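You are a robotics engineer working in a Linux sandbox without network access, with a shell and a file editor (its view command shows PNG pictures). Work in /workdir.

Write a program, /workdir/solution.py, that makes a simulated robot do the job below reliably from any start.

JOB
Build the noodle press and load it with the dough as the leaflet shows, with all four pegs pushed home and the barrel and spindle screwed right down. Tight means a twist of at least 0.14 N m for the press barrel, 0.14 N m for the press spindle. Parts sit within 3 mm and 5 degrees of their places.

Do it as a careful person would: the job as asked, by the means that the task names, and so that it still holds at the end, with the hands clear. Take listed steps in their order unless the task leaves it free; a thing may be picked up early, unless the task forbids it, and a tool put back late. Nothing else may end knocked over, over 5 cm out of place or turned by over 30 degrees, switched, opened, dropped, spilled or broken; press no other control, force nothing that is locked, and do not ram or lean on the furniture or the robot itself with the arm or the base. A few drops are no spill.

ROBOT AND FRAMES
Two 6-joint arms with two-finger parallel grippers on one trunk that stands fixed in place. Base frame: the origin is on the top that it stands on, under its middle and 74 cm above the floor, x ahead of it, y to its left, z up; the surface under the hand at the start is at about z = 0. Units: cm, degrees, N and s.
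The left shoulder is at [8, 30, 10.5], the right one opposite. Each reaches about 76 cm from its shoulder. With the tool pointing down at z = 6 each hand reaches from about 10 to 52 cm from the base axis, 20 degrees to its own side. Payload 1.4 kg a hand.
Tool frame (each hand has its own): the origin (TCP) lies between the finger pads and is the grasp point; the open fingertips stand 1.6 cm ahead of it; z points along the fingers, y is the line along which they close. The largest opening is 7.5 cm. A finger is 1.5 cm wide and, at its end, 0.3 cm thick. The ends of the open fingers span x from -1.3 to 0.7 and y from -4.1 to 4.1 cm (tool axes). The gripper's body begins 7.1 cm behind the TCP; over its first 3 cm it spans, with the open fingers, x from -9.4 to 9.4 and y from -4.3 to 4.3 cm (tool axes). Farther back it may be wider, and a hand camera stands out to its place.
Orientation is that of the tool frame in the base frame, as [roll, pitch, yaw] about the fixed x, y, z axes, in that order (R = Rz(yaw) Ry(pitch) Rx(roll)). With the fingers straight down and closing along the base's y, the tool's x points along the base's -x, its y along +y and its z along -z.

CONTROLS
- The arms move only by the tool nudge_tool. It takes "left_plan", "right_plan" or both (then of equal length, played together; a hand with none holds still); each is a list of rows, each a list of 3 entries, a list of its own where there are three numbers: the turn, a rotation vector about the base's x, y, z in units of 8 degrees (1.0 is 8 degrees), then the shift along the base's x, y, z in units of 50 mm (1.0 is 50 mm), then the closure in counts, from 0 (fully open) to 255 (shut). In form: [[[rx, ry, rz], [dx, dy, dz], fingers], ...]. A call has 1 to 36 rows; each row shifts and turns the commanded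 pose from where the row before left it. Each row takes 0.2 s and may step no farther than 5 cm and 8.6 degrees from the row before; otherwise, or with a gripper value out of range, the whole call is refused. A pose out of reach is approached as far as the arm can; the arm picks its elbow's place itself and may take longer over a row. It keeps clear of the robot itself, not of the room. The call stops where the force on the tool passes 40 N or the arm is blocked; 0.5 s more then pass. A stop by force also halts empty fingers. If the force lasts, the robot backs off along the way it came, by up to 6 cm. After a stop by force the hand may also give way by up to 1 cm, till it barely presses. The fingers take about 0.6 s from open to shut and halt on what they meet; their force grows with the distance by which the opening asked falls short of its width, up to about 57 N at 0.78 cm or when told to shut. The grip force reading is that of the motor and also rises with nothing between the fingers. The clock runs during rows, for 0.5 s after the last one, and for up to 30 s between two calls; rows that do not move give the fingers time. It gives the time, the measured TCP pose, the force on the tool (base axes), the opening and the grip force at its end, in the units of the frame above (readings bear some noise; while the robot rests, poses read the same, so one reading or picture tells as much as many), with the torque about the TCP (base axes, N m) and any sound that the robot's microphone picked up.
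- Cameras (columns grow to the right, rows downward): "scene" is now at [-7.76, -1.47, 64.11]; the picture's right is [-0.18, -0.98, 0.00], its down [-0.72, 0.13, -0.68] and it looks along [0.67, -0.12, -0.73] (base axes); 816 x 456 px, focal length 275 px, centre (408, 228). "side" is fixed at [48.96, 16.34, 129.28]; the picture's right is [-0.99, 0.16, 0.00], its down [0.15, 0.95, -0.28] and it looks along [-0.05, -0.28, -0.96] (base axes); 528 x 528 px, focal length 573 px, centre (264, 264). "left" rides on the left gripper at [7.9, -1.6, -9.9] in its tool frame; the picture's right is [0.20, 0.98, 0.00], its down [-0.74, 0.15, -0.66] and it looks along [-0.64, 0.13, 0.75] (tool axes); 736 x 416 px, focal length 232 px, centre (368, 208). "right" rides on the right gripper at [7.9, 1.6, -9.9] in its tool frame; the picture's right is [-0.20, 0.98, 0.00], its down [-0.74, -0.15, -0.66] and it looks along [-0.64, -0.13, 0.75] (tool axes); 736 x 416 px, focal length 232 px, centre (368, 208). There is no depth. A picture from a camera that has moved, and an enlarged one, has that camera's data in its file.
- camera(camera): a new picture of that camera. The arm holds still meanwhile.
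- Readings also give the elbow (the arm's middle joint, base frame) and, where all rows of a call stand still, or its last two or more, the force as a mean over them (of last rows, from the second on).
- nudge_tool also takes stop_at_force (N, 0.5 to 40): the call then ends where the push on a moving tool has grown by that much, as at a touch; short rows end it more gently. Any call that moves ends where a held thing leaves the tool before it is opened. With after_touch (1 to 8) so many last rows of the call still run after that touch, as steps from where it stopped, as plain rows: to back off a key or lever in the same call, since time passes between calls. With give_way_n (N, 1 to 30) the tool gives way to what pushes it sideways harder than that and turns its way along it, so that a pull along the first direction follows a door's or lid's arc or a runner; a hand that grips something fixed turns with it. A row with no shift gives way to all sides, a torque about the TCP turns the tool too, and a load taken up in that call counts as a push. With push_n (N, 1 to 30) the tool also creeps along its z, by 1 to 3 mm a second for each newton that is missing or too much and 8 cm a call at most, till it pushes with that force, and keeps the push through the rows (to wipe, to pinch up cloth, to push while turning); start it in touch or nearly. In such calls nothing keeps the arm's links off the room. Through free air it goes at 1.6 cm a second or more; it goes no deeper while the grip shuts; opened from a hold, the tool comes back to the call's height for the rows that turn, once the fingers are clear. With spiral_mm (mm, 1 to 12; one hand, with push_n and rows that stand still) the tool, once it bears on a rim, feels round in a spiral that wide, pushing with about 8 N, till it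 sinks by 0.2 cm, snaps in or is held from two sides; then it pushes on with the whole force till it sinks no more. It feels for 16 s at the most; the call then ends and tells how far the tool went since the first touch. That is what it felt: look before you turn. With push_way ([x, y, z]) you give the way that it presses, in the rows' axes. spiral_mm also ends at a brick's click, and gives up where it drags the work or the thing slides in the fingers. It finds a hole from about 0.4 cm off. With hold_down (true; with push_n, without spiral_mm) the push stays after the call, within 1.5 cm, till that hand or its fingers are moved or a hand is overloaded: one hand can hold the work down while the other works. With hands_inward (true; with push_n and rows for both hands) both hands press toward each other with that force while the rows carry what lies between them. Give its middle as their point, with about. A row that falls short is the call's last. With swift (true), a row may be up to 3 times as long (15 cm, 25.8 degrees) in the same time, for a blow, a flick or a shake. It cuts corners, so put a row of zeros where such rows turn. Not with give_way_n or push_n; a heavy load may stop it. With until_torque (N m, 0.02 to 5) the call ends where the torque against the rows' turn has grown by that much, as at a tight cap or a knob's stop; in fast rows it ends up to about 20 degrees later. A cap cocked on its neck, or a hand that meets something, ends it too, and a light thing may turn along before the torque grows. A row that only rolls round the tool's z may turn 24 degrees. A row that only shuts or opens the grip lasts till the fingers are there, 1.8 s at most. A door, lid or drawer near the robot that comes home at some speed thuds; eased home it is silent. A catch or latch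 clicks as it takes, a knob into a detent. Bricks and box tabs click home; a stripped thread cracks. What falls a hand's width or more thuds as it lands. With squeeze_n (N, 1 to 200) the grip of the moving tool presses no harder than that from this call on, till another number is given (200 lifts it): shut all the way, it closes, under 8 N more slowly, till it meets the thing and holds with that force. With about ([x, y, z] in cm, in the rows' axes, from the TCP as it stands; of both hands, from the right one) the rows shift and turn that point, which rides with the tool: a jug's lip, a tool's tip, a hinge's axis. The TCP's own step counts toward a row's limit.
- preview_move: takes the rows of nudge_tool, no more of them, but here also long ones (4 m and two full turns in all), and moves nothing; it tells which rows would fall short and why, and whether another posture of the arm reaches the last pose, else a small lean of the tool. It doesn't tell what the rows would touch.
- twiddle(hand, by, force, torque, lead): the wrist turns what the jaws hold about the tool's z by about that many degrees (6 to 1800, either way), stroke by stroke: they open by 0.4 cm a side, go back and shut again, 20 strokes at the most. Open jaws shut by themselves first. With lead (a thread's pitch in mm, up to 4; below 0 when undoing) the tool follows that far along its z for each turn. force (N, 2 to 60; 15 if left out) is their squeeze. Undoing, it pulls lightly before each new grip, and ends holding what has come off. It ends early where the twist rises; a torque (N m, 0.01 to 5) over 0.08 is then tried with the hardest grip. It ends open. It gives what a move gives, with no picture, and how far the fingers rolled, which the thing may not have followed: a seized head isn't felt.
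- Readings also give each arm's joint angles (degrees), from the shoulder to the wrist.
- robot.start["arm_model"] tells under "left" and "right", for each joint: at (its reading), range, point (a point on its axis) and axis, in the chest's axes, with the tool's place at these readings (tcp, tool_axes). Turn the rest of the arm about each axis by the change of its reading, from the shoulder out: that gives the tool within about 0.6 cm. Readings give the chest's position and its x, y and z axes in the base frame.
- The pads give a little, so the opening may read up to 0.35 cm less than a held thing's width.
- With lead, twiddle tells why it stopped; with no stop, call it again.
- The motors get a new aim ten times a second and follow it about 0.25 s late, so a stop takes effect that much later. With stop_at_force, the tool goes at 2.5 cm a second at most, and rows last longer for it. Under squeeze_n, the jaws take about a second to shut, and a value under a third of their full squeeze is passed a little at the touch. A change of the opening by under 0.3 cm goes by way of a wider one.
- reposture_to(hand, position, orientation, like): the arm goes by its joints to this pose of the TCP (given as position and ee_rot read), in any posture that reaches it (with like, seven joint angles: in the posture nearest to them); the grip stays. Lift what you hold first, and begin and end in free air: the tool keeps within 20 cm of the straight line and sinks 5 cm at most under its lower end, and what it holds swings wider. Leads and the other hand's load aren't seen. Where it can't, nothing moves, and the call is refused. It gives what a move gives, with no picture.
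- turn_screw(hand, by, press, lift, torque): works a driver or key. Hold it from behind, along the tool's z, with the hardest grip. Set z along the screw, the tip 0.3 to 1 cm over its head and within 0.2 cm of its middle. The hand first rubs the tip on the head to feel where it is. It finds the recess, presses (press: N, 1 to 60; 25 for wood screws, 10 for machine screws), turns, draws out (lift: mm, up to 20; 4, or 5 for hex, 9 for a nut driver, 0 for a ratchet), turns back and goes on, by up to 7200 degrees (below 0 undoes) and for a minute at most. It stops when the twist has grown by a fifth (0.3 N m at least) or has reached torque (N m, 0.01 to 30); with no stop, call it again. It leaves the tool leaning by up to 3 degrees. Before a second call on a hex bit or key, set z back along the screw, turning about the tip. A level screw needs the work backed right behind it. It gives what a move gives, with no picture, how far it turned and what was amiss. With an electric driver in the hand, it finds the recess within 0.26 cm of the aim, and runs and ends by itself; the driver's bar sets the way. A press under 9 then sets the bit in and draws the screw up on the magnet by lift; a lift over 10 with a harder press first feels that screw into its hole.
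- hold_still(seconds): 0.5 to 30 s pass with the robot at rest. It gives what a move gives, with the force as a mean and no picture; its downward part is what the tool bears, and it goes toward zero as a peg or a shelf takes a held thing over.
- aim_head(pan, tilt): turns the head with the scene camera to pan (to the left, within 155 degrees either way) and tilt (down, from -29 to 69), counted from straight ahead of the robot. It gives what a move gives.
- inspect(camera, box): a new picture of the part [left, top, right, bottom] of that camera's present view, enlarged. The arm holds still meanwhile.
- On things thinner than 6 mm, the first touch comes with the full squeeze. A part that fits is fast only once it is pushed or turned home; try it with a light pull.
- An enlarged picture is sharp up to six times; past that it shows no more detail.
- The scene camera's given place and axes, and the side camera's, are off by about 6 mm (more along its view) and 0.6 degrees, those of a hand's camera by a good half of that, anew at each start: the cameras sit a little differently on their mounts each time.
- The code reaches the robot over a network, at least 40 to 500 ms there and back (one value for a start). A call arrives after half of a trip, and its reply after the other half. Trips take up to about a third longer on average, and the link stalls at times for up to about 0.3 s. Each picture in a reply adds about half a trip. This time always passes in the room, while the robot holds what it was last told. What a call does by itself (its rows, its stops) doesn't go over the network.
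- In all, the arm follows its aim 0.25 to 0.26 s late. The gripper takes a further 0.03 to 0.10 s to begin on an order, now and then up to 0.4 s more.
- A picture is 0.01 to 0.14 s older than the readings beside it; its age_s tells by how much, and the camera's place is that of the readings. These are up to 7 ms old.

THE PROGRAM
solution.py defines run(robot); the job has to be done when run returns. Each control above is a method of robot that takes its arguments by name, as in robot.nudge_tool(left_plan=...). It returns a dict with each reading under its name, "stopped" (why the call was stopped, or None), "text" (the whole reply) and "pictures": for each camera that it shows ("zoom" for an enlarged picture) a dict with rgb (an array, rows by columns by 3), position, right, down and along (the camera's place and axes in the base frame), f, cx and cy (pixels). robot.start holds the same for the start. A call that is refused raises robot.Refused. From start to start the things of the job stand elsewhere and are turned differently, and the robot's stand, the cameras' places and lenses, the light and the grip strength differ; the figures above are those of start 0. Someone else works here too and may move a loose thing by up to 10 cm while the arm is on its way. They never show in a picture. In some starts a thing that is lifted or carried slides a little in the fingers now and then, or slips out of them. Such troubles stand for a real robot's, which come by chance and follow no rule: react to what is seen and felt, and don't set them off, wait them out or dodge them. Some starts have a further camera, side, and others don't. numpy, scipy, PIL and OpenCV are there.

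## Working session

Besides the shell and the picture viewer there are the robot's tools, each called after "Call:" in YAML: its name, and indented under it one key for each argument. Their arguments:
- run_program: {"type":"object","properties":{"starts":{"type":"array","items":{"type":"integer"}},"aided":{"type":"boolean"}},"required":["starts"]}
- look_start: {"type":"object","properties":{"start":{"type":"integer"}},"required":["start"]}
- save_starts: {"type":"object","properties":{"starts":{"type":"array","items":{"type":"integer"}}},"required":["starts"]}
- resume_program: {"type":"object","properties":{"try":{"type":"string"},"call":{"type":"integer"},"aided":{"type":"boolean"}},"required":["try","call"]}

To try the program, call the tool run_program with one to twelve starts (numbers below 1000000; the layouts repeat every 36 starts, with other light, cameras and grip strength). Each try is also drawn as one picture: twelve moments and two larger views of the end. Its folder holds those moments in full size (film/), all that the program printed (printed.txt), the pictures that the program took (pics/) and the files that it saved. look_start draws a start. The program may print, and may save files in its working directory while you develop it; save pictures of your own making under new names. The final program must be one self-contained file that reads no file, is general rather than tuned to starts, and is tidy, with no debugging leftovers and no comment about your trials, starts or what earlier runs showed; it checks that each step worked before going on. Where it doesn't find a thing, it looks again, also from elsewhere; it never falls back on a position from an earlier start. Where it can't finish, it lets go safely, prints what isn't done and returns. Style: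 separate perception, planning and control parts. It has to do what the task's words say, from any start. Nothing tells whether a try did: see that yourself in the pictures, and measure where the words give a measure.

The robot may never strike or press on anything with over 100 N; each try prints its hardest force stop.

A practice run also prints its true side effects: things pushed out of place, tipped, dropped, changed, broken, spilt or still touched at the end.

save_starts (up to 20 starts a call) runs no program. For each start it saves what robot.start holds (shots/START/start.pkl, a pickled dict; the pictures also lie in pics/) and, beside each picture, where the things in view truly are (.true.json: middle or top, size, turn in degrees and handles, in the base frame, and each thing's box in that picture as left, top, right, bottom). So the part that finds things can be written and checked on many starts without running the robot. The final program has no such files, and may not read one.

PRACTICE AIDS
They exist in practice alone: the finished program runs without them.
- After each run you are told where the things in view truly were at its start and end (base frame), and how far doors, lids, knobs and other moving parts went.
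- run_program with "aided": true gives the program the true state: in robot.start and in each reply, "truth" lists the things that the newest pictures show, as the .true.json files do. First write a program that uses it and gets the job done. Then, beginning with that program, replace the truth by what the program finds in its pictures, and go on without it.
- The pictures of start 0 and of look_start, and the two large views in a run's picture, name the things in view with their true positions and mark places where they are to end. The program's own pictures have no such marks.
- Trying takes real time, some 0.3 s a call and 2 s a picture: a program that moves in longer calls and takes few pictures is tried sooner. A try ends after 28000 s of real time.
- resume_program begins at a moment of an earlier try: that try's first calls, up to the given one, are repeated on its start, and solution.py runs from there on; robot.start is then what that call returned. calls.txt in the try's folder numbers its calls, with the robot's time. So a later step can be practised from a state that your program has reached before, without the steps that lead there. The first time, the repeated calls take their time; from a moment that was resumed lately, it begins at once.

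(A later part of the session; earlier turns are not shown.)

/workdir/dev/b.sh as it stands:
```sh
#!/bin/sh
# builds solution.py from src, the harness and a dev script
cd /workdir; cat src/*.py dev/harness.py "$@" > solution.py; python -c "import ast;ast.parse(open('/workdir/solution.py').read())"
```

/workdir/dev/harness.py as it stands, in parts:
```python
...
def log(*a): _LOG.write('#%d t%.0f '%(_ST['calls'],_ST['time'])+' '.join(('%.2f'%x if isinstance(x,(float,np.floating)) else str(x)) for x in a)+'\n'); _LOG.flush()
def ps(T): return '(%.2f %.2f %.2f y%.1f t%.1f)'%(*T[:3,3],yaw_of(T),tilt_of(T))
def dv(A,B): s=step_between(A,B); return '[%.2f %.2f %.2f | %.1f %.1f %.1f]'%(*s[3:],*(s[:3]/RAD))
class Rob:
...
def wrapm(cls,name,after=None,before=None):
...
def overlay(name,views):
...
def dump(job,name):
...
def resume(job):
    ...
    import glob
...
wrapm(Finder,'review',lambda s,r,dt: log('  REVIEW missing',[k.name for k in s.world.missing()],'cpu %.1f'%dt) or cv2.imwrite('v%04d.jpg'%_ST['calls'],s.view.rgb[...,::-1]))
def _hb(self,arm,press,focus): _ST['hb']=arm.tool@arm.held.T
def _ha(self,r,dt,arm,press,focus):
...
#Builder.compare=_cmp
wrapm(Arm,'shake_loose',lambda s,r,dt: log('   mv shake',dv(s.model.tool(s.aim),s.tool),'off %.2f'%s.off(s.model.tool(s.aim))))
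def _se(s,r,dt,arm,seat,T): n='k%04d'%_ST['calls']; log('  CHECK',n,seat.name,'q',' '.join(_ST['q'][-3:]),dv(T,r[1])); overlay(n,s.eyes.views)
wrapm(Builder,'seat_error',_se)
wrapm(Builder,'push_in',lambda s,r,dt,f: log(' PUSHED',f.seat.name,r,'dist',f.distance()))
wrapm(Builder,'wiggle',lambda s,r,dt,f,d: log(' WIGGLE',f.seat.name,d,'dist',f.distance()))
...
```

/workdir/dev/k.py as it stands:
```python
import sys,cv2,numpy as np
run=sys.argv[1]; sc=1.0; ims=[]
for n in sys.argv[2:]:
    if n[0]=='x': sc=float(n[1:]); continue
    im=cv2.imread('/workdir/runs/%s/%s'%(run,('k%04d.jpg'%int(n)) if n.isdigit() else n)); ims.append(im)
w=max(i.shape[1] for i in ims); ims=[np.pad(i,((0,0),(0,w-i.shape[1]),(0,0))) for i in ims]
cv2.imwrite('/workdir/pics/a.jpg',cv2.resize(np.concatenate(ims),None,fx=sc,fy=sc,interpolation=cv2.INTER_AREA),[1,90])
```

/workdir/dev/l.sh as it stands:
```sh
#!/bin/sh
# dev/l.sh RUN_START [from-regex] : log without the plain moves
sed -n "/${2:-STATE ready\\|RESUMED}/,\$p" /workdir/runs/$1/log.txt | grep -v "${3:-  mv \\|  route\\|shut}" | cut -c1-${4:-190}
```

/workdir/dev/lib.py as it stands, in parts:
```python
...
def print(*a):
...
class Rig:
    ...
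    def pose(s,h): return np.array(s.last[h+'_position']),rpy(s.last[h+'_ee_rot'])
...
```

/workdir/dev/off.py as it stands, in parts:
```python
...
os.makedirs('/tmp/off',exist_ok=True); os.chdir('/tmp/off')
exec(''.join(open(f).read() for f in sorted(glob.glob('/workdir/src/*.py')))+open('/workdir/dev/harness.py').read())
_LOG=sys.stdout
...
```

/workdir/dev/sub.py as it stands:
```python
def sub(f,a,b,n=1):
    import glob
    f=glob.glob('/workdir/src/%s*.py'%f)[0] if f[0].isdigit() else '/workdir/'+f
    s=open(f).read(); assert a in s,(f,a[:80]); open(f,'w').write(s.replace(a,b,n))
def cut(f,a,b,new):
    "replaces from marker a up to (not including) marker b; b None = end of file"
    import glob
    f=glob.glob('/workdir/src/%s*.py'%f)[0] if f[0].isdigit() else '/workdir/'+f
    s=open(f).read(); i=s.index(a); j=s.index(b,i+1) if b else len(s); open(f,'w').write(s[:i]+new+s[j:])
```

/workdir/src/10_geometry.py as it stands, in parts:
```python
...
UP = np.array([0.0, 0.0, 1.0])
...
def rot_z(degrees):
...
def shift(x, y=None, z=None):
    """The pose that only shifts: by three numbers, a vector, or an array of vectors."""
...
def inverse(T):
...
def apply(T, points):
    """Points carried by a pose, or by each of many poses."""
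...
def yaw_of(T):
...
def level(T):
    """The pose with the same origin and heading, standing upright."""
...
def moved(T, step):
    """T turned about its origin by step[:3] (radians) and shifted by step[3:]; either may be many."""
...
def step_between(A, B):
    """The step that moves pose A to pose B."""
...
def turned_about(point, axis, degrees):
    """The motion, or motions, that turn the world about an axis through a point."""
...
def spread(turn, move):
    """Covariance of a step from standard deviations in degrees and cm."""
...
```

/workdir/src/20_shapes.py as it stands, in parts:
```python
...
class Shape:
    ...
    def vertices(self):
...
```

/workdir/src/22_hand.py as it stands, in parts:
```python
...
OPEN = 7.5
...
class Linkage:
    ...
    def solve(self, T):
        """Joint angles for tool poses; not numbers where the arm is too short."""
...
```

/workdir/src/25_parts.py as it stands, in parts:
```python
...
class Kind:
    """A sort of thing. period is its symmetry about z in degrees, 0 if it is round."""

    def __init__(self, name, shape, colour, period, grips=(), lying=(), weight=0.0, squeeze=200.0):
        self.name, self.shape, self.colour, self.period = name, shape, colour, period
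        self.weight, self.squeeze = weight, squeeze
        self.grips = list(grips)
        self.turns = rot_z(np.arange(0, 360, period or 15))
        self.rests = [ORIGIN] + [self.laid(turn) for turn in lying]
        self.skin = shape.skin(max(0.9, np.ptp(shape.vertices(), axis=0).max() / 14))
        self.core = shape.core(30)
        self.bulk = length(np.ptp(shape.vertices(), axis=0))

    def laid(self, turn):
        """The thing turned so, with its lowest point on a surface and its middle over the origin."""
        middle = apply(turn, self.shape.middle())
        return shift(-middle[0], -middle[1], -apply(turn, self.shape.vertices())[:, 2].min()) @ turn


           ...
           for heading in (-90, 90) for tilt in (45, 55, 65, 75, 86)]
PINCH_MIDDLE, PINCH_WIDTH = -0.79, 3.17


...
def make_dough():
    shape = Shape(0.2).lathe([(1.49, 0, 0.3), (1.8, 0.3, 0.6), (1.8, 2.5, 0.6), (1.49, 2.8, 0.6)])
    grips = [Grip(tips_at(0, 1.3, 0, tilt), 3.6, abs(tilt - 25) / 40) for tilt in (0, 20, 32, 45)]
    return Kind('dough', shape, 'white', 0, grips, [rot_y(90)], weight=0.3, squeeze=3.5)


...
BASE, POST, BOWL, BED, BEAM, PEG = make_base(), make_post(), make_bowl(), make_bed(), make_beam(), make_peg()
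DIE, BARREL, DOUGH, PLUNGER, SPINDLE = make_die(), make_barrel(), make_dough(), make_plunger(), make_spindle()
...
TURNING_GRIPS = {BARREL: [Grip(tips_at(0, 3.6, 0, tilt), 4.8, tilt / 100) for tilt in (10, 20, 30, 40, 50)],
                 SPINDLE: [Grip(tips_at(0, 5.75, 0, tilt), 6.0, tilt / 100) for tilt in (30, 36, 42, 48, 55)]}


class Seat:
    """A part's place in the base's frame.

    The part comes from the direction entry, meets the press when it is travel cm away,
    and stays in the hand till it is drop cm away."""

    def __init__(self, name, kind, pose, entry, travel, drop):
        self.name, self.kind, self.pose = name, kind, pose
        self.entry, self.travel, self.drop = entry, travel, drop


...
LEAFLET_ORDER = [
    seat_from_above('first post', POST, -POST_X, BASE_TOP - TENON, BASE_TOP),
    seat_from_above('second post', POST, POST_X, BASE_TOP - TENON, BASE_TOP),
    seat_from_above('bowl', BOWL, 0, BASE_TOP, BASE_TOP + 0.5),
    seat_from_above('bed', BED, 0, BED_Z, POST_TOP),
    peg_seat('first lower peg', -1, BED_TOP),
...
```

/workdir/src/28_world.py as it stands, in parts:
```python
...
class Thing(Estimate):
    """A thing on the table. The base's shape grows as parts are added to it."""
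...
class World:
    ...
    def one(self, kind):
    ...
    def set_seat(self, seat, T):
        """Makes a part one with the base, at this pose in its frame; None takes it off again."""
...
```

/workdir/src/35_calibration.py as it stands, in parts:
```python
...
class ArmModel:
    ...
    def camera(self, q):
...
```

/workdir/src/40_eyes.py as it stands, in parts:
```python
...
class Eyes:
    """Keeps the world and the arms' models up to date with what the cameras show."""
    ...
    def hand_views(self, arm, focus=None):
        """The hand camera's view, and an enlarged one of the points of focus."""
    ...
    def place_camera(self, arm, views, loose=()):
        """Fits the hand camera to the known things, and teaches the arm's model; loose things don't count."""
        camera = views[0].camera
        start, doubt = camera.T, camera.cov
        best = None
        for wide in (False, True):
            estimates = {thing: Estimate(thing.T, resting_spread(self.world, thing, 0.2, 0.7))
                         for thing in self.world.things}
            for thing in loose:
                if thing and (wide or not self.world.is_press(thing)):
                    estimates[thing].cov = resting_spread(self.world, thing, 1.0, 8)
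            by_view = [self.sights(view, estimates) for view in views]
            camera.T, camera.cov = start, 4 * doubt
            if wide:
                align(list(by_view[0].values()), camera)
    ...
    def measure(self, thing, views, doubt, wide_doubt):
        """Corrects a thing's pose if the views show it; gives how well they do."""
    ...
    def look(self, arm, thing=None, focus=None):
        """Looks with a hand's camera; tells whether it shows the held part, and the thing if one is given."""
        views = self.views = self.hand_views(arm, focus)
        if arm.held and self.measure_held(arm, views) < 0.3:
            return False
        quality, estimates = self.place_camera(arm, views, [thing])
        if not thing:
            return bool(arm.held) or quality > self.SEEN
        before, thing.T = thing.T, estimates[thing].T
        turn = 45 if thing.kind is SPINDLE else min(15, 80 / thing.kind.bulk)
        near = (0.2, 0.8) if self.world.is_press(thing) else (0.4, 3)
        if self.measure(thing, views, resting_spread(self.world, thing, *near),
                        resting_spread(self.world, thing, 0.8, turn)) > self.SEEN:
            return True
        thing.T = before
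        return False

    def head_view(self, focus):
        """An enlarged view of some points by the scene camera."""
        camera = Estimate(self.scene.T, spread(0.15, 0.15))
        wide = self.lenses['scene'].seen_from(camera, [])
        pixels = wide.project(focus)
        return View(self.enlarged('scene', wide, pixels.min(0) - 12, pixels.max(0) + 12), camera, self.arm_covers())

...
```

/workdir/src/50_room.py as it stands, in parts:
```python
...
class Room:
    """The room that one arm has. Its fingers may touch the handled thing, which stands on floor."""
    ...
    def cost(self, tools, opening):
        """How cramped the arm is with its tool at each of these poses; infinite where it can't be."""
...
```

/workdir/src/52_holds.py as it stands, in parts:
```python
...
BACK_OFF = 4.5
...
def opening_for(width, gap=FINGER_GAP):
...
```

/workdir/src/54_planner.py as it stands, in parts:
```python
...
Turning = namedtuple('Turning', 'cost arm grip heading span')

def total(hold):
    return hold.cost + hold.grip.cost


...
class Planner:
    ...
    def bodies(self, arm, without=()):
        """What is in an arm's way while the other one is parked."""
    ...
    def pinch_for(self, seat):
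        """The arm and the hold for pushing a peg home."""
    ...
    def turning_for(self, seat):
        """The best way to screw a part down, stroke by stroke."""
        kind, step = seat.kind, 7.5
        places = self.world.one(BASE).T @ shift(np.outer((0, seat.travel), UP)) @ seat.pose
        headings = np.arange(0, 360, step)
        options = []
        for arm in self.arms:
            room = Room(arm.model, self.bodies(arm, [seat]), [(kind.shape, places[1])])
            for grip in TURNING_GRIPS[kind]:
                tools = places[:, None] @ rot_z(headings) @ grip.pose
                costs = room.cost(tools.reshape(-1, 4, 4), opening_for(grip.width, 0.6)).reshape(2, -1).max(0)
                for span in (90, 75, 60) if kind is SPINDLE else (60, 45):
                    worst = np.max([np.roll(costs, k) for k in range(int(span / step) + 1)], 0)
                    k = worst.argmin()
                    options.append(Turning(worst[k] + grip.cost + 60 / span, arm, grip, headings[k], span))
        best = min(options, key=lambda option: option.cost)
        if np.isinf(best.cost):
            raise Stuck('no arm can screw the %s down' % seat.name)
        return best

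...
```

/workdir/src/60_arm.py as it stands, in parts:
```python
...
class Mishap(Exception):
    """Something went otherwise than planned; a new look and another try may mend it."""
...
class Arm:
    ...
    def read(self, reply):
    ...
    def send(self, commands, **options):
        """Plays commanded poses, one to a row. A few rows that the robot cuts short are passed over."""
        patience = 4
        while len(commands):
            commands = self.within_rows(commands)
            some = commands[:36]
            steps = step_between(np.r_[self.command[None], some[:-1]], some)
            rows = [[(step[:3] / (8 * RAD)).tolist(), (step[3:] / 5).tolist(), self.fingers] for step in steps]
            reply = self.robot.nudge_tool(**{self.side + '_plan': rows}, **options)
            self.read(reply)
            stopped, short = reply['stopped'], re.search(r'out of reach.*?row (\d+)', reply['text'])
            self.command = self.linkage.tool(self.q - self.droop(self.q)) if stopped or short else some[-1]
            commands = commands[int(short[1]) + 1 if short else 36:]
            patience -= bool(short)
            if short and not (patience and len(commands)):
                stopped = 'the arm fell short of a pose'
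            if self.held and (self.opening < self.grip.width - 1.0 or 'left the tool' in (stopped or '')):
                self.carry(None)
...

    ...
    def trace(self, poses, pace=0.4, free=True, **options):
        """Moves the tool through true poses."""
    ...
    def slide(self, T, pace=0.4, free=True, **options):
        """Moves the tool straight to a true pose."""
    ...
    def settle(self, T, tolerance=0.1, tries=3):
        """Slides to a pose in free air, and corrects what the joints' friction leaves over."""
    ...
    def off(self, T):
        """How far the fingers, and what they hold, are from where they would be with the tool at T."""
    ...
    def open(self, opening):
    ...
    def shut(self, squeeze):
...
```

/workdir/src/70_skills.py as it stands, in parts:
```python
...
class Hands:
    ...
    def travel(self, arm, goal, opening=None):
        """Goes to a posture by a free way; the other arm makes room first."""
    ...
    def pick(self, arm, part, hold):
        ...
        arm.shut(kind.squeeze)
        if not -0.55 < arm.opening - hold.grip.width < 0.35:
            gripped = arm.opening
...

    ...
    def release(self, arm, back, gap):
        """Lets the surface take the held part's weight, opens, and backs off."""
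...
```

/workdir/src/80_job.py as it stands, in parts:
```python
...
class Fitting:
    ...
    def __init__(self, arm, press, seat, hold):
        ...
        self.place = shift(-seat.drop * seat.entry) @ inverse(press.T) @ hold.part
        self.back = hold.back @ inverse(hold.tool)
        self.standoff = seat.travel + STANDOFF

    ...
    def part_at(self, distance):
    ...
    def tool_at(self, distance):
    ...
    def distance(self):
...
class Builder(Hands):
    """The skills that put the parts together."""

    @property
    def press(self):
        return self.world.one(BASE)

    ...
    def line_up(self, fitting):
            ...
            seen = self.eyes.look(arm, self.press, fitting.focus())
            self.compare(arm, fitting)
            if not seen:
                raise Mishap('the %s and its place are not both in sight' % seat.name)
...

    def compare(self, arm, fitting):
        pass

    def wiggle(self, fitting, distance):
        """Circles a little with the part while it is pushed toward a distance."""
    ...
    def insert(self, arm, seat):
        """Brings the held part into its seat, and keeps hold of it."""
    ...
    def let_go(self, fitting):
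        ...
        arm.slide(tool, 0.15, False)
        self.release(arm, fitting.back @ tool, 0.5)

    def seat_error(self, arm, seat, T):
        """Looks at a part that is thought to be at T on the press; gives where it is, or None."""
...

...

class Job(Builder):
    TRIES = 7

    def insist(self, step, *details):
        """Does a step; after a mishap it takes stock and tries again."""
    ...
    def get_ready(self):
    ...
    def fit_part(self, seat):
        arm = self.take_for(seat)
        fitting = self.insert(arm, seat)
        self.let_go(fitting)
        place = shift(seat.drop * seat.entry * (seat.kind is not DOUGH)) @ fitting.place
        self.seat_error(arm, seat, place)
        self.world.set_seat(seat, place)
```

```bash
cd /workdir; export OMP_NUM_THREADS=1; cat > /tmp/e.py <<'E'
exec(open('/workdir/dev/sub.py').read())
sub('25',"for tilt in (30, 36, 42, 48, 55)]}","for tilt in (42, 48, 55, 62)]}")
sub('54',"for span in (90, 75, 60) if kind is SPINDLE else (60, 45):","for span in (105, 97.5, 90) if kind is SPINDLE else (60, 52.5, 45):")
sub('54',"places = self.world.one(BASE).T @ shift(np.outer((0, seat.travel), UP)) @ seat.pose","places = self.world.one(BASE).T @ shift(np.outer((0, seat.drop), UP)) @ seat.pose")
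sub('54',"Turning(worst[k] + grip.cost + 60 / span, arm","Turning(worst[k] + grip.cost + 120 / span, arm")
sub('25',"PINCH_MIDDLE, PINCH_WIDTH = -0.79, 3.17\n","")
sub('40',"""        views = self.views = self.hand_views(arm, focus)
        if arm.held""","""        views = self.views = self.hand_views(arm, focus)
        if arm.held""")
sub('40',"""        camera = views[0].camera
        start, doubt = camera.T, camera.cov
""","""        camera = views[0].camera
        start, doubt = camera.T, camera.cov
        for press in filter(self.world.is_press, self.world.things):
            press.T = level(shift(-press.T[2, 3] * UP) @ press.T)
""")
sub('40',"""    def head_view(self, focus):""","""    def look_at_seat(self, arm, seat, doubt, wide_doubt):
        \"\"\"Measures a part on the press; gives how well the pictures show it, and its pose in the base's frame.\"\"\"
        press, place = self.world.one(BASE), self.world.seated[seat]
        part = Thing(seat.kind, press.T @ place)
        views = self.views = self.hand_views(arm, apply(part.T, part.shape.vertices()) if seat.kind.bulk < 12 else None)
        self.place_camera(arm, views, [press])
        self.measure(press, views, spread((0.15, 0.15, 0.8), (0.2, 0.2, 0.06)), spread((0.2, 0.2, 2), (0.5, 0.5, 0.1)))
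        part.T = press.T @ place
        self.world.set_seat(seat, None)
        quality = self.measure(part, views, doubt, wide_doubt)
        self.world.set_seat(seat, place)
        return quality, inverse(press.T) @ part.T

    def head_view(self, focus):""")
cut('40',"\n    def head_view(self, focus):",None,"")
cut('80',"    def seat_error(self","class Job(Builder):",'''    def start_thread(self, fitting):
        """Gives a threaded part its first turn, as far as the arm can go in this grip."""
        arm, tool = fitting.arm, fitting.tool_at(fitting.distance() - 0.2)
        tools = turned_about(fitting.part_at(0)[:3, 3], UP, -np.arange(0, 61, 5.0)) @ tool
        room = Room(arm.model, self.planner.bodies(arm), [(fitting.part.shape, fitting.part_at(fitting.seat.drop))])
        count = np.isfinite(np.cumsum(room.cost(tools[1:], opening_for(arm.grip.width, 0.5)))).sum()
        if count > 2:
            arm.trace(tools[:count - 1], 0.5, False)
            turn = rot_z(-5.0 * (count - 2))
            fitting.place = fitting.place @ turn
            fitting.back = shift(turn[:3, :3] @ (fitting.back @ tool - tool)[:3, 3])

    def push_home(self, seat):
        """Pinches a peg's head and its post together, so that no force is left over to shift the press."""
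        arm, hold = self.planner.pinch_for(seat)
        tool, back = (inverse(self.press.T) @ T for T in (hold.tool, hold.back))
        self.travel(arm, arm.model.solve(hold.back), OPEN)
        focus = apply(hold.part @ shift(np.outer((-2.5, 0), (1, 0, 0))), PEG.skin).reshape(-1, 3)
        if not self.eyes.look(arm, self.press, focus):
            raise Mishap('the %s is not in sight' % seat.name)
        tool, back = self.press.T @ tool, self.press.T @ back
        inward = -self.press.T[:3, :3] @ seat.entry
        arm.settle(moved(tool, 0.5 * step_between(tool, back)), 0.2, 2)
        arm.settle(tool, 0.15, 2)
        arm.slide(shift(0.6 * inward) @ tool, 0.15, False)
        arm.shut(25)
        arm.shut(45)
        width = arm.opening
        arm.open(OPEN)
        arm.slide(tool, 0.3)
        arm.slide(back)
        self.world.set_seat(seat, seat.pose)
        self.eyes.look_at_seat(arm, seat, spread(2, 0.2), spread(5, 0.6))
        return width

    def follow_thread(self, arm, seat):
        """Looks how far a threaded part has turned and sunk; gives its height above its seat."""
        turn = 10 if seat.kind is SPINDLE else 0.01
        quality, T = self.eyes.look_at_seat(arm, seat, spread((1, 1, turn), (0.15, 0.15, 0.2)),
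                                            spread((2, 2, 4 * turn), (0.3, 0.3, 0.5)))
        if quality < Eyes.SEEN:
            raise Mishap('the %s is not seen on its thread' % seat.name)
        self.world.set_seat(seat, level(T))
        return T[2, 3] - seat.pose[2, 3]

    def screw_down(self, seat):
        """Turns a part stroke by stroke till the fingers slip on it at a good twist."""
        turning = self.planner.turning_for(seat)
        arm, has_bar = turning.arm, seat.kind is SPINDLE
        first, last = turning.heading, turning.heading - turning.span
        opening = opening_for(turning.grip.width, 0.6)

        def arc(start, end):
            axis = self.press.T @ shift(self.world.seated[seat][:3, 3])
            return axis @ rot_z(np.linspace(start, end, 12)) @ turning.grip.pose

        heading = (first + last) / 2
        before = arc(heading, heading)[0] @ shift(0, 0, -BACK_OFF)
        self.travel(arm, arm.model.solve(before), opening)
        height = self.follow_thread(arm, seat)
        arm.slide(arc(heading, heading)[0])
        squeeze, tight = self.TURNING_SQUEEZE, 0
        for stroke in range(70):
            start = first
            if has_bar:
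                start = heading_for_bar(yaw_of(self.world.seated[seat]), first)
            arm.trace(arc(heading, start))
            if has_bar or stroke % 5 == 0:
                height = self.follow_thread(arm, seat)
                heading, start = start, heading_for_bar(yaw_of(self.world.seated[seat]), first) if has_bar else first
                if arm.off(arc(start, start)[0]) > 0.2:
                    arm.trace(arc(heading, start))
            arm.shut(squeeze)
            self.stroke_width = arm.opening
            arm.trace(arc(start, last), 0.8, False)
            twist = arm.torque[2]
            arm.open(opening)
            twist, heading = twist - arm.torque[2], last
            self.world.set_seat(seat, shift(-PITCH[seat.kind] * (start - last) / 360 * UP * (height > 0.1))
                                @ self.world.seated[seat] @ rot_z((last - start) * (twist < self.TIGHT)))
            self.noted(stroke, start - last, height, twist)
            tight = tight + 1 if twist > self.TIGHT else 0
            if tight == 2:
                break
        arm.trace(arc(last, (first + last) / 2))
        arm.slide(arm.tool @ shift(0, 0, -BACK_OFF))
        self.follow_thread(arm, seat)

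    def noted(self, *a):
        pass


''')
sub('80','''    """The skills that put the parts together."""
''','''    """The skills that put the parts together."""
    TURNING_SQUEEZE = 17.0
    TIGHT = 0.2      # N m, with room for the error of the reading
''')
sub('80',"""        fitting = self.insert(arm, seat)
        self.let_go(fitting)
""","""        fitting = self.insert(arm, seat)
        if seat.kind in TURNING_GRIPS:
            self.start_thread(fitting)
        self.let_go(fitting)
""")
sub('80',"""        self.seat_error(arm, seat, place)
        self.world.set_seat(seat, place)
""","""        self.world.set_seat(seat, place)
        self.eyes.look_at_seat(arm, seat, spread(2, 0.2), spread(5, 0.6))
""")
sub('80',"""            self.compare(arm, fitting)
""","")
sub('80',"""    def compare(self, arm, fitting):
        pass

""","")
sub('80',"        self.back = hold.back @ inverse(hold.tool)\n","        self.back = inverse(hold.tool) @ hold.back\n")
sub('80',"""            turn = rot_z(-5.0 * (count - 2))
            fitting.place = fitting.place @ turn
            fitting.back = shift(turn[:3, :3] @ (fitting.back @ tool - tool)[:3, 3])
""","""            fitting.place = fitting.place @ rot_z(-5.0 * (count - 2))
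""")
sub('80',"self.release(arm, fitting.back @ tool, 0.5)","self.release(arm, tool @ fitting.back, 0.5)")
sub('54',"def total(hold):",'''def heading_for_bar(bar, first):
    """The heading at or just after first at which the fingers close on the spindle's knob or on its bar's ends."""
    knob = first - max(0.0, (first - bar + 12) % 180 - 24)
    ends = first - max(0.0, (first - bar + 95) % 180 - 5)
    return max(knob, ends)


def total(hold):''')
sub('25',"""

class Seat:""","""PITCH = {BARREL: 0.25, SPINDLE: 0.4}


class Seat:""")
s=open('/workdir/dev/harness.py').read()
i=s.index("def _hb("); j=s.index("wrapm(Arm,'shake_loose'")
s=s[:i]+s[j:]
i=s.index("def _se("); j=s.index("wrapm(Builder,'push_in'")
s=s[:i]+'''def _se(s,r,dt,arm,seat,*a): n='k%04d'%_ST['calls']; log('  CHECK',n,seat.name,'q',' '.join(_ST['q'][-3:]),dv(s.world.seated[seat],r[1]),ps(r[1])); overlay(n,s.views)
wrapm(Eyes,'look_at_seat',_se)
wrapm(Builder,'noted',lambda s,r,dt,*a: log('STROKE',*a,'w',s.stroke_width))
'''+s[j:]
open('/workdir/dev/harness.py','w').write(s)
E
python /tmp/e.py
cat > dev/r1.py <<'E'
LAST=14; Job.TRIES=3
def run(robot):
    job=Job(Rob(robot))
    try:
        at=resume(job)
        if not at:
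            job.get_ready(); dump(job,'ready'); at='ready'
        if at=='ready':
            job.insist(job.place_base); dump(job,'base')
        job.planner.reserved=job.planner.site[None]
        for k,seat in enumerate(LEAFLET_ORDER[:LAST]):
            if seat not in job.world.seated:
                job.insist(job.fit_part,seat); dump(job,'s%02d'%k); at='s%02d'%k
            if at=='s%02d'%k:
                if seat.kind is PEG: log('HOME',job.insist(job.push_home,seat)); dump(job,'t%02d'%k)
                if seat.kind in TURNING_GRIPS: job.insist(job.screw_down,seat); dump(job,'t%02d'%k)
    except Exception: log(_tb.format_exc()); print(_tb.format_exc()[-200:])
E
dev/b.sh dev/r1.py; python - <<'E'
exec(open('/workdir/src/10_geometry.py').read())
exec(open('/workdir/src/54_planner.py').read().split('def total')[0].split("def heading_for_bar")[1].join(['def heading_for_bar','']))
for bar in range(-30,160,10): print(bar, heading_for_bar(bar,100), end=' | ')
E
```

```text
-30 60 | -20 70 | -10 80 | 0 90 | 10 100.0 | 20 32 | 30 42 | 40 52 | 50 62 | 60 72 | 70 82 | 80 92 | 90 100.0 | 100 100.0 | 110 100.0 | 120 30 | 130 40 | 140 50 | 150 60 | 
```

Call:
resume_program:
  try: "022_start4"
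  call: 515

```text
start 4: the program ran to its end; ended at 1409 s after 171 calls; force stops 0; side effects: none; picture: runs/024_start4/film.png
truly, at the start (base frame, cm): press base middle [53.3, 17.3, 1.6], turned -162.0 degrees; press post middle [48.8, 48.6, 13.3], turned -92.0 degrees; press post middle [48.6, 39.6, 13.3], turned -92.0 degrees; steel bowl middle [24.0, 1.1, 2.2], turned -81.0 degrees; press bed middle [26.7, 20.9, 1.3], turned 180.0 degrees; noodle die middle [8.6, -7.6, 0.8], turned 124.0 degrees; rice dough middle [29.4, -43.2, 1.4], turned -40.0 degrees; press plunger middle [41.4, -40.4, 2.4], turned -23.0 degrees; press beam middle [25.3, 45.3, 1.5], turned 81.0 degrees; press peg middle [25.6, -22.6, 1.4], turned 88.0 degrees; press peg middle [25.1, -29.7, 1.4], turned -65.0 degrees; press peg middle [23.7, -16.9, 1.4], turned 31.0 degrees; press peg middle [5.2, -16.1, 0.9], turned -92.0 degrees; press barrel middle [30.7, -22.5, 3.6], turned -90.0 degrees; press spindle middle [41.7, -27.1, 4.4], turned -136.0 degrees; fittings tray middle [32.2, -22.5, 1.6], turned -90.0 degrees
truly, at the end (base frame, cm): press base middle [37.7, 5.3, 1.6], turned -91.0 degrees; press post middle [37.5, -2.7, 13.4], turned -92.0 degrees; press post middle [37.9, 13.3, 13.4], turned 88.0 degrees; steel bowl middle [37.6, 5.3, 5.0], turned -56.0 degrees; press bed middle [37.7, 5.3, 10.1], turned -92.0 degrees; noodle die middle [37.7, 5.3, 11.6], turned -17.0 degrees; rice dough middle [29.1, -43.1, 1.4], turned -41.0 degrees; press plunger middle [41.4, -40.4, 2.4], turned -23.0 degrees; press beam middle [25.3, 45.3, 1.5], turned 81.0 degrees; press peg middle [25.6, -22.6, 1.4], turned 88.0 degrees; press peg middle [37.4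, -2.7, 11.5], turned 89.0 degrees; press peg middle [38.0, 13.3, 11.5], turned -92.0 degrees; press peg middle [5.2, -16.1, 0.9], turned -92.0 degrees; press barrel middle [37.7, 5.3, 13.7], turned -17.0 degrees; press spindle middle [41.7, -27.1, 4.4], turned -136.0 degrees; fittings tray middle [32.2, -22.5, 1.6], turned -90.0 degrees
 dump(job,'s%02d'%k); at='s%02d'%k
    ~~~~~~~~~~^^^^^^^^^^^^^^^^^^^
  File "solution.py", line 2715, in insist
    raise Stuck(str(trouble))
<run_path>.Stuck: the fingers shut to 2.9 cm on the dough
```

```bash
cd /workdir; dev/l.sh 024_start4 RESUMED "  mv \|  route\|shut left (17" 170 | head -90; grep -A3 "shut.*(3.5" runs/024_start4/log.txt | head; grep "real" runs/024_start4/log.txt
```

```text
#515 t1020 RESUMED /workdir/runs/022_start4/st_s06.pkl 0.20
#515 t1020  PLAN left barrel (31.41 -23.21 0.49 y-30.1 t0.1) cost 0.3 grip 2 tool tilt 35 head -75 put None cpu 0.1
#519 t1032   LOOK k0519 left True q mera=0.79 sure=0.80 tool [-0.01 0.11 -0.08 | -0.3 -0.0 0.1] barrel[-0.11 0.25 0.02 | -0.2 -0.1 0.0]  cpu 0.1
#525 t1046    shut left (30,) 4.75 30.00
#529 t1054   LOOK k0529 left True q held=0.85 mera=0.72 sure=0.66 tool [-0.02 -0.09 -0.07 | -0.1 0.1 -0.1] base[0.11 0.06 0.00 | 0.0 -0.0 0.0] held [0.05 -0.04 -0.08 | 0.
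#532 t1062  PUSHED barrel True dist 0.66
#539 t1071   CHECK k0539 barrel q mera=0.75 sure=0.74 sure=0.76 [0.03 0.05 0.03 | -0.0 0.0 -0.0] (0.03 0.05 11.08 y-115.0 t0.0)
#539 t1071 STATE s07 real 67
#542 t1075   CHECK k0542 barrel q mera=0.74 sure=0.73 sure=0.77 [0.00 0.04 0.02 | 0.2 -0.0 0.0] (0.00 0.04 11.07 y-115.0 t0.2)
#546 t1082   CHECK k0546 barrel q mera=0.75 sure=0.78 sure=0.81 [-0.00 0.00 -0.01 | 0.2 0.1 -0.0] (0.00 0.04 11.07 y-115.0 t0.2)
#550 t1091 STROKE 0 45.00 0.57 -0.03 w 4.82
#554 t1103 STROKE 1 45.00 0.57 0.05 w 4.79
#558 t1116 STROKE 2 45.00 0.57 0.00 w 4.79
#562 t1128 STROKE 3 45.00 0.57 0.05 w 4.79
#566 t1140 STROKE 4 45.00 0.57 0.00 w 4.79
#569 t1145   CHECK k0569 barrel q mera=0.74 sure=0.76 sure=0.79 [-0.02 0.00 0.00 | 0.2 0.0 0.0] (-0.02 0.04 10.91 y20.0 t0.2)
#573 t1155 STROKE 5 45.00 0.41 -0.01 w 4.79
#577 t1167 STROKE 6 45.00 0.41 -0.03 w 4.79
#581 t1180 STROKE 7 45.00 0.41 -0.01 w 4.75
#585 t1192 STROKE 8 45.00 0.41 -0.02 w 4.75
#589 t1204 STROKE 9 45.00 0.41 0.01 w 4.75
#592 t1209   CHECK k0592 barrel q mera=0.72 sure=0.74 sure=0.79 [-0.02 -0.01 -0.00 | 0.1 -0.0 0.0] (-0.04 0.03 10.75 y155.0 t0.1)
#595 t1218 STROKE 10 45.00 0.25 -0.01 w 4.75
#599 t1230 STROKE 11 45.00 0.25 0.01 w 4.75
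#603 t1243 STROKE 12 45.00 0.25 0.00 w 4.75
#607 t1256 STROKE 13 45.00 0.25 0.03 w 4.75
#611 t1268 STROKE 14 45.00 0.25 0.03 w 4.75
#614 t1273   CHECK k0614 barrel q mera=0.72 sure=0.73 sure=0.78 [-0.01 -0.02 -0.00 | 0.1 0.0 0.0] (-0.05 0.01 10.59 y-70.0 t0.1)
#617 t1281 STROKE 15 45.00 0.09 0.27 w 4.75
#621 t1294 STROKE 16 45.00 0.09 0.17 w 4.79
#625 t1306 STROKE 17 45.00 0.09 0.41 w 4.79
#629 t1318 STROKE 18 45.00 0.09 0.38 w 4.82
#633 t1324   CHECK k0633 barrel q mera=0.72 sure=0.70 sure=0.76 [0.01 -0.00 -0.00 | 0.1 -0.0 0.0] (-0.04 0.01 10.59 y-115.0 t0.1)
#633 t1324 STATE t07 real 376
#633 t1324  PLAN right dough (30.22 -44.12 -0.08 y-48.8 t0.2) cost 2.9 grip 3 tool tilt 45 head -94 put None cpu 0.0
#637 t1334   LOOK k0637 right True q mera=0.81 sure=0.82 tool [0.04 -0.13 -0.18 | 0.0 0.3 -0.1] dough[-0.12 -0.14 -0.01 | 0.1 -0.0 -0.0]  cpu 0.2
#642 t1346    shut right (3.5,) 3.02 3.00
#644 t1350 MISHAP Mishap the fingers shut to 3.0 cm on the dough pick < make < take_for < fit_part < insist
#653 t1356   REVIEW missing [] cpu 0.4
#653 t1356   FOUND [] cpu 0.0
#653 t1356  PLAN right dough (30.10 -44.26 -0.09 y-48.8 t0.2) cost 2.9 grip 3 tool tilt 45 head 26 put None cpu 0.0
#656 t1363   LOOK k0656 right True q mera=0.79 sure=0.82 tool [0.01 -0.13 -0.17 | 0.1 0.1 0.0] dough[0.26 0.46 0.00 | -0.1 0.1 -0.0]  cpu 0.2
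#659 t1366   LOOK k0659 right True q mera=0.80 sure=0.82 tool [0.01 -0.09 -0.01 | 0.0 -0.0 -0.1] dough[0.06 0.04 -0.01 | -0.1 0.1 0.0]  cpu 0.2
#663 t1375    shut right (3.5,) 3.02 3.60
#665 t1379 MISHAP Mishap the fingers shut to 3.0 cm on the dough pick < make < take_for < fit_part < insist
#674 t1385   REVIEW missing [] cpu 0.4
#674 t1385   FOUND [] cpu 0.0
#674 t1385  PLAN right dough (30.42 -43.75 -0.10 y-48.8 t0.3) cost 2.9 grip 3 tool tilt 45 head -79 put None cpu 0.0
#677 t1393   LOOK k0677 right True q mera=0.83 sure=0.84 tool [0.03 -0.11 -0.12 | -0.0 0.3 -0.1] dough[-0.33 -0.47 0.00 | 0.0 -0.1 -0.0]  cpu 0.1
#680 t1395   LOOK k0680 right True q mera=0.83 sure=0.85 tool [0.03 0.02 -0.01 | -0.0 0.0 -0.0] dough[-0.03 -0.08 0.00 | 0.1 -0.1 -0.0]  cpu 0.1
#684 t1405    shut right (3.5,) 2.92 4.30
#686 t1409 MISHAP Mishap the fingers shut to 2.9 cm on the dough pick < make < take_for < fit_part < insist
#686 t1409 Traceback (most recent call last):
  File "solution.py", line 2846, in run
    job.insist(job.fit_part,seat); dump(job,'s%02d'%k); at='s%02d'%k
    ~~~~~~~~~~^^^^^^^^^^^^^^^^^^^
  File "solution.py", line 2715, in insist
    raise Stuck(str(trouble))
<run_path>.Stuck: the fingers shut to 2.9 cm on the dough

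#642 t1346    shut right (3.5,) 3.02 3.00
#644 t1350    mv r free (30.42 -40.48 5.91 y86.1 t135.0) miss [0.08 0.03 -0.07 | -0.2 -0.3 0.1] F [-0.8, -0.6, -0.4] M [-0.01, 0.0, -0.01] op 5.44 
#644 t1350 MISHAP Mishap the fingers shut to 3.0 cm on the dough pick < make < take_for < fit_part < insist
#645 t1352    mv r free (30.36 -40.46 9.59 y86.3 t134.8) miss [-0.06 0.02 -0.08 | -0.2 0.1 0.1] F [0.3, -1.1, -1.4] M [0.01, 0.0, -0.02] op 5.44 
--
#663 t1375    shut right (3.5,) 3.02 3.60
#665 t1379    mv r free (27.12 -45.39 5.73 y-154.2 t135.4) miss [0.04 0.00 -0.24 | 0.1 0.2 -0.1] F [0.0, -0.7, -1.0] M [-0.01, 0.01, -0.01] op 5.40 
#665 t1379 MISHAP Mishap the fingers shut to 3.0 cm on the dough pick < make < take_for < fit_part < insist
#666 t1381    mv r free (27.17 -45.35 10.37 y-154.0 t135.4) miss [0.05 0.02 0.12 | -0.1 -0.0 0.1] F [0.4, 0.8, -0.8] M [0.02, 0.01, 0.0] op 5.40 
--
#539 t1071 STATE s07 real 67
#633 t1324 STATE t07 real 376
```

```bash
cd /workdir; export OMP_NUM_THREADS=1; cat > /tmp/e.py <<'E'
exec(open('/workdir/dev/sub.py').read())
sub('25',"weight=0.0, squeeze=200.0):","weight=0.0, squeeze=200.0, give=0.0):")
sub('25',"self.weight, self.squeeze = weight, squeeze","self.weight, self.squeeze, self.give = weight, squeeze, give")
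sub('25',"weight=0.3, squeeze=3.5)","weight=0.3, squeeze=2.5, give=0.45)")
sub('25','''period is its symmetry about z in degrees, 0 if it is round."""''','''period is its symmetry about z in degrees, 0 if it is round.

    It is gripped with the force squeeze, under which it gets narrower by give."""''')
sub('70',"if not -0.55 < arm.opening - hold.grip.width < 0.35:","if not -0.55 - kind.give < arm.opening - hold.grip.width < 0.35:")
sub('60',"self.opening < self.grip.width - 1.0 or","self.opening < self.grip.width - self.held.kind.give - 1.0 or")
sub('80',"            arm.trace(arc(heading, start))\n            if has_bar","            arm.trace(arc(heading, start), 0.9)\n            if has_bar")
sub('80',"TURNING_SQUEEZE = 17.0","TURNING_SQUEEZE = 14.0")
E
python /tmp/e.py; dev/b.sh dev/r1.py; python dev/k.py 024_start4 637 680
```

```text
(no output)
```

View /workdir/pics/a.jpg

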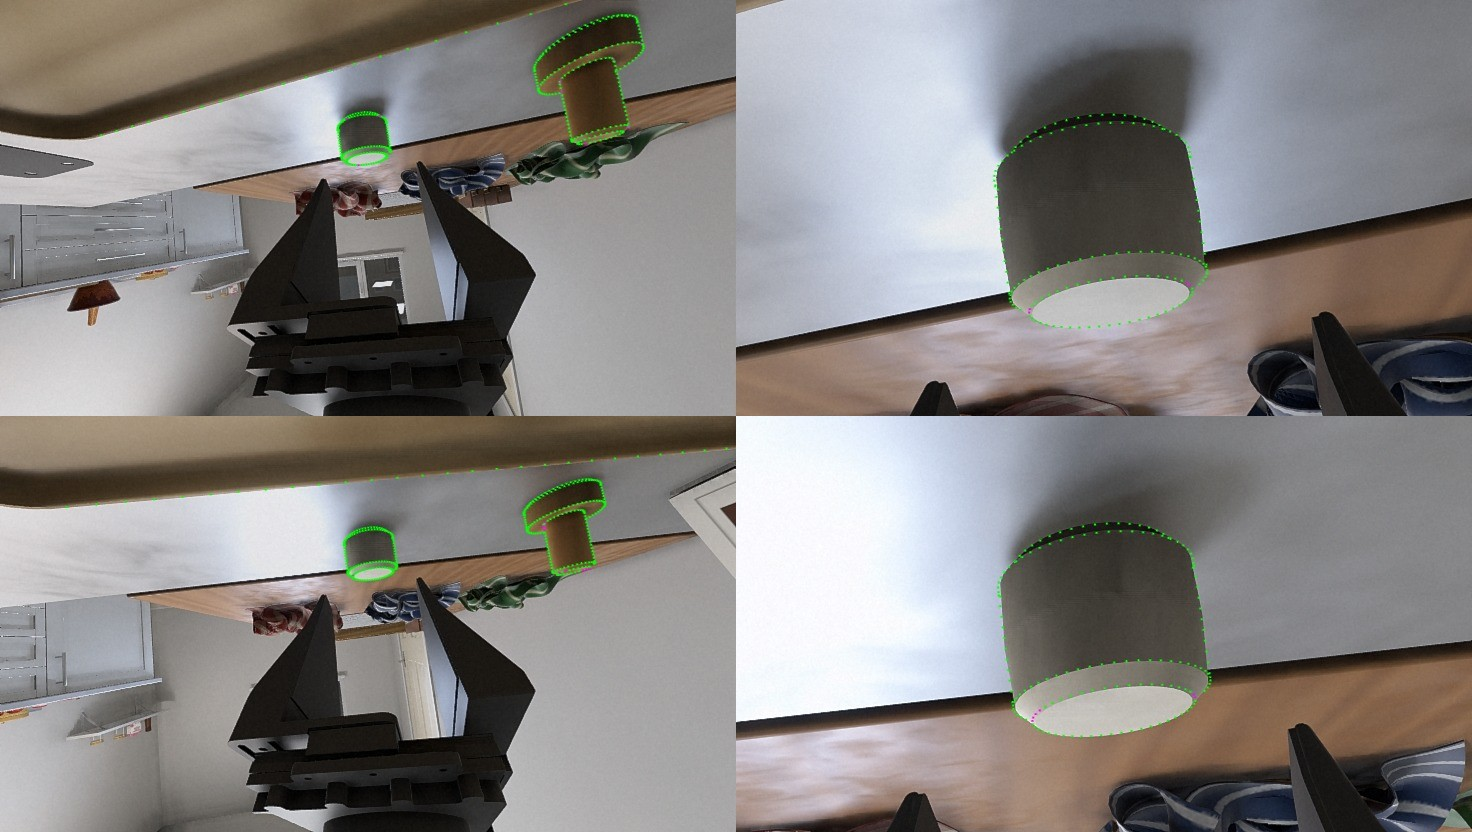

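Call:
resume_program:
  try: "024_start4"
  call: 633

```text
start 4: the program ran to its end; ended at 1617 s after 165 calls; force stops 0; side effects: none; picture: runs/025_start4/film.png
truly, at the start (base frame, cm): press base middle [53.3, 17.3, 1.6], turned -162.0 degrees; press post middle [48.8, 48.6, 13.3], turned -92.0 degrees; press post middle [48.6, 39.6, 13.3], turned -92.0 degrees; steel bowl middle [24.0, 1.1, 2.2], turned -81.0 degrees; press bed middle [26.7, 20.9, 1.3], turned 180.0 degrees; noodle die middle [8.6, -7.6, 0.8], turned 124.0 degrees; rice dough middle [29.4, -43.2, 1.4], turned -40.0 degrees; press plunger middle [41.4, -40.4, 2.4], turned -23.0 degrees; press beam middle [25.3, 45.3, 1.5], turned 81.0 degrees; press peg middle [25.6, -22.6, 1.4], turned 88.0 degrees; press peg middle [25.1, -29.7, 1.4], turned -65.0 degrees; press peg middle [23.7, -16.9, 1.4], turned 31.0 degrees; press peg middle [5.2, -16.1, 0.9], turned -92.0 degrees; press barrel middle [30.7, -22.5, 3.6], turned -90.0 degrees; press spindle middle [41.7, -27.1, 4.4], turned -136.0 degrees; fittings tray middle [32.2, -22.5, 1.6], turned -90.0 degrees
truly, at the end (base frame, cm): press base middle [37.7, 5.3, 1.6], turned -91.0 degrees; press post middle [37.5, -2.7, 13.4], turned -92.0 degrees; press post middle [37.9, 13.3, 13.4], turned 88.0 degrees; steel bowl middle [37.6, 5.3, 5.0], turned -56.0 degrees; press bed middle [37.7, 5.3, 10.1], turned -92.0 degrees; noodle die middle [37.7, 5.3, 11.6], turned -17.0 degrees; rice dough middle [37.7, 5.6, 13.7], turned -105.0 degrees; press plunger middle [37.6, 5.3, 17.5], turned -45.0 degrees; press beam middle [25.3, 45.3, 1.5], turned 81.0 degrees; press peg middle [25.6, -22.6, 1.4],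 turned 88.0 degrees; press peg middle [37.4, -2.8, 11.5], turned 88.0 degrees; press peg middle [37.9, 13.3, 11.5], turned -92.0 degrees; press peg middle [5.2, -16.1, 0.9], turned -92.0 degrees; press barrel middle [37.7, 5.3, 13.7], turned -17.0 degrees; press spindle middle [41.7, -27.1, 4.4], turned -136.0 degrees; frame tray middle [37.7, 44.4, 1.4], turned -92.0 degrees
s%02d'%k); at='s%02d'%k
    ~~~~~~~~~~^^^^^^^^^^^^^^^^^^^
  File "solution.py", line 2717, in insist
    raise Stuck(str(trouble))
<run_path>.Stuck: no arm can take the beam and bring it to its place
```

```bash
cd /workdir; dev/l.sh 025_start4 RESUMED "  mv \|  route" 185 | head -70
```

```text
#633 t1325 RESUMED /workdir/runs/024_start4/st_t07.pkl 0.40
#633 t1325  PLAN right dough (30.22 -44.12 -0.08 y-48.8 t0.2) cost 2.9 grip 3 tool tilt 45 head -94 put None cpu 0.0
#637 t1333   LOOK k0637 right True q mera=0.81 sure=0.82 tool [0.03 -0.15 -0.19 | -0.0 0.4 -0.1] dough[-0.12 -0.14 -0.02 | 0.1 -0.0 -0.0]  cpu 0.1
#642 t1345    shut right (2.5,) 3.02 3.70
#646 t1356   LOOK k0646 right True q held=0.59 mera=0.78 sure=0.82 tool [0.10 0.09 -0.14 | -0.1 -0.0 0.0] base[-0.08 -0.10 0.01 | -0.0 -0.0 0.1] held [-0.42 -0.00 0.32 | -0.3 -0.3 0.2] 
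#650 t1361   LOOK k0650 right True q held=0.61 mera=0.79 sure=0.83 tool [-0.03 0.03 0.04 | 0.1 0.0 0.1] base[0.07 -0.05 -0.02 | -0.0 -0.0 -0.2] held [-0.01 -0.01 0.02 | 0.0 -0.1 -0.0] c
#655 t1375  WIGGLE dough 3.06 dist 3.47
#656 t1376  PUSHED dough False dist 3.67
#659 t1378   LOOK k0659 right True q held=0.59 mera=0.79 sure=0.82 tool [0.04 -0.01 -0.00 | 0.0 0.0 0.0] base[-0.05 0.04 0.01 | 0.0 0.0 0.2] held [-0.70 -0.29 0.71 | 3.6 -12.7 -7.1] cpu
#662 t1382   LOOK k0662 right True q held=0.64 mera=0.77 sure=0.79 tool [-0.06 0.09 -0.04 | -0.0 0.1 0.1] base[0.05 -0.06 0.02 | -0.1 -0.0 -0.3] held [0.02 -0.02 0.15 | -1.0 11.3 1.1] c
#666 t1389   LOOK k0666 right True q held=0.61 mera=0.80 sure=0.81 tool [0.05 -0.02 -0.03 | 0.0 -0.1 0.1] base[-0.06 -0.01 -0.01 | 0.0 0.0 0.2] held [-0.02 0.01 0.01 | -0.5 0.3 0.5] cpu
#670 t1400  WIGGLE dough 3.22 dist 4.09
#671 t1401  PUSHED dough False dist 4.10
#674 t1403   LOOK k0674 right True q held=0.61 mera=0.80 sure=0.81 tool [0.02 -0.01 0.01 | -0.0 -0.0 0.0] base[0.00 -0.02 0.00 | -0.0 -0.0 0.0] held [0.01 0.01 -0.02 | -0.4 0.1 0.4] cpu
#677 t1412  WIGGLE dough 3.21 dist 4.11
#678 t1413  PUSHED dough False dist 4.07
#679 t1415 MISHAP Mishap the dough does not go in insert < fit_part < insist
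#682 t1422   LOOK k0682 right True q held=0.68 mera=0.74 tool [0.06 0.03 -0.16 | 0.1 -0.3 -0.1]  held [-0.11 0.01 0.16 | 0.3 -1.1 -0.3] cpu 0.1
#695 t1436   REVIEW missing ['dough'] cpu 0.4
#695 t1436   FOUND [('dough', '(14.57 1.36 -0.04 y2.7 t0.0)')] cpu 0.5
#695 t1436  PLAN left dough (14.57 1.36 -0.04 y2.7 t0.0) cost 2.6 grip 2 tool tilt 32 head -132 put None cpu 0.1
#698 t1448   LOOK k0698 left True q mera=0.77 sure=0.80 tool [0.10 0.24 0.10 | 0.2 0.1 -0.0] dough[-0.26 -0.09 -0.08 | 0.2 -0.1 0.0]  cpu 0.1
#701 t1450   LOOK k0701 left True q mera=0.77 sure=0.79 tool [0.04 0.06 -0.06 | -0.0 0.0 -0.1] dough[0.04 0.04 -0.02 | 0.1 -0.1 0.0]  cpu 0.1
#709 t1468    shut left (2.5,) 2.70 6.30
#710 t1470 MISHAP Mishap the dough cannot be fitted as it is held insert < fit_part < insist
#713 t1476   LOOK k0713 left True q held=0.57 mera=0.74 tool [0.00 0.13 -0.13 | -0.3 0.0 0.0]  held [-0.81 -0.02 0.76 | 3.0 -15.9 -10.5] cpu 0.1
#726 t1494   REVIEW missing [] cpu 0.3
#726 t1494   FOUND [] cpu 0.0
#726 t1494  PLAN left dough (13.35 1.30 -0.00 y-105.0 t0.0) cost 2.6 grip 2 tool tilt 32 head -150 put None cpu 0.1
#729 t1505   LOOK k0729 left True q mera=0.73 sure=0.65 tool [0.15 0.13 0.27 | 0.3 0.4 0.2] dough[-0.18 -0.28 -0.09 | 0.0 -0.2 0.0]  cpu 0.2
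#732 t1508   LOOK k0732 left True q mera=0.72 sure=0.65 tool [0.04 0.05 -0.02 | 0.0 0.1 -0.0] dough[0.05 -0.00 -0.03 | 0.0 -0.1 0.0]  cpu 0.2
#738 t1522    shut left (2.5,) 2.88 3.80
#742 t1533   LOOK k0742 left True q held=0.42 mera=0.74 sure=0.79 tool [-0.10 -0.11 -0.03 | -0.2 -0.1 -0.2] base[0.03 0.15 0.04 | -0.3 -0.1 -0.2] held [0.12 -0.10 -0.26 | -0.4 -0.3 0.2]
#745 t1535   LOOK k0745 left True q held=0.47 mera=0.74 sure=0.76 tool [0.02 0.01 -0.01 | 0.0 0.0 -0.0] base[-0.00 0.02 -0.01 | -0.0 -0.0 -0.0] held [1.54 -0.20 -0.62 | -0.5 6.1 -2.9] c
#748 t1539   LOOK k0748 left True q held=0.46 mera=0.72 sure=0.80 tool [0.06 0.03 -0.03 | -0.0 0.0 0.1] base[-0.04 -0.08 0.02 | 0.1 -0.0 0.0] held [-1.36 0.04 0.33 | -3.3 -5.6 -7.0] cpu
#751 t1543   LOOK k0751 left True q held=0.49 mera=0.75 sure=0.80 tool [-0.03 -0.01 0.04 | -0.1 -0.0 -0.0] base[0.00 0.06 -0.01 | -0.0 0.2 0.1] held [-0.13 0.01 0.18 | 0.1 0.3 -0.1] cpu
#755 t1553  PUSHED dough True dist 3.33
#761 t1559   CHECK k0761 dough q mera=0.75 sure=0.77 sure=0.00 [-0.00 0.00 -0.00 | -0.0 0.0 0.0] (-0.00 0.00 12.33 y-105.0 t0.0)
#761 t1559 STATE s08 real 521
#761 t1559  PLAN right plunger (42.32 -41.28 -0.00 y-39.0 t0.0) cost 0.6 grip 3 tool tilt 45 head 36 put None cpu 0.0
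#765 t1569   LOOK k0765 right True q mera=0.73 sure=0.85 tool [0.08 -0.03 -0.16 | 0.0 0.1 -0.1] plunger[-0.04 0.33 0.02 | 0.0 -0.0 0.0]  cpu 0.2
#769 t1578    shut right (25,) 1.91 22.30
#773 t1587   LOOK k0773 right True q held=0.83 mera=0.77 sure=0.80 tool [0.08 0.01 -0.07 | 0.0 0.1 0.0] base[-0.03 -0.05 0.01 | -0.0 -0.1 0.2] held [-0.05 0.00 -0.03 | -0.1 0.4 0.1] cpu
#776 t1595  PUSHED plunger True dist -0.06
#782 t1602   CHECK k0782 plunger q mera=0.77 sure=0.77 sure=0.86 [0.02 0.01 -0.09 | 0.2 0.0 -0.0] (0.02 0.01 15.04 y-75.0 t0.2)
#782 t1602 STATE s09 real 558
#782 t1602 MISHAP Stuck no arm can take the beam and bring it to its place next_move < move_to_seat < take_for < fit_part < insist
#791 t1609   REVIEW missing [] cpu 0.4
#791 t1609   FOUND [] cpu 0.0
#791 t1609 MISHAP Stuck no arm can take the beam and bring it to its place next_move < move_to_seat < take_for < fit_part < insist
#798 t1609   REVIEW missing [] cpu 0.3
#798 t1609   FOUND [] cpu 0.0
#798 t1609 MISHAP Stuck no arm can take the beam and bring it to its place next_move < move_to_seat < take_for < fit_part < insist
#798 t1609 Traceback (most recent call last):
  File "solution.py", line 2848, in run
    job.insist(job.fit_part,seat); dump(job,'s%02d'%k); at='s%02d'%k
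    ~~~~~~~~~~^^^^^^^^^^^^^^^^^^^
  File "solution.py", line 2717, in insist
    raise Stuck(str(trouble))
<run_path>.Stuck: no arm can take the beam and bring it to its place
```

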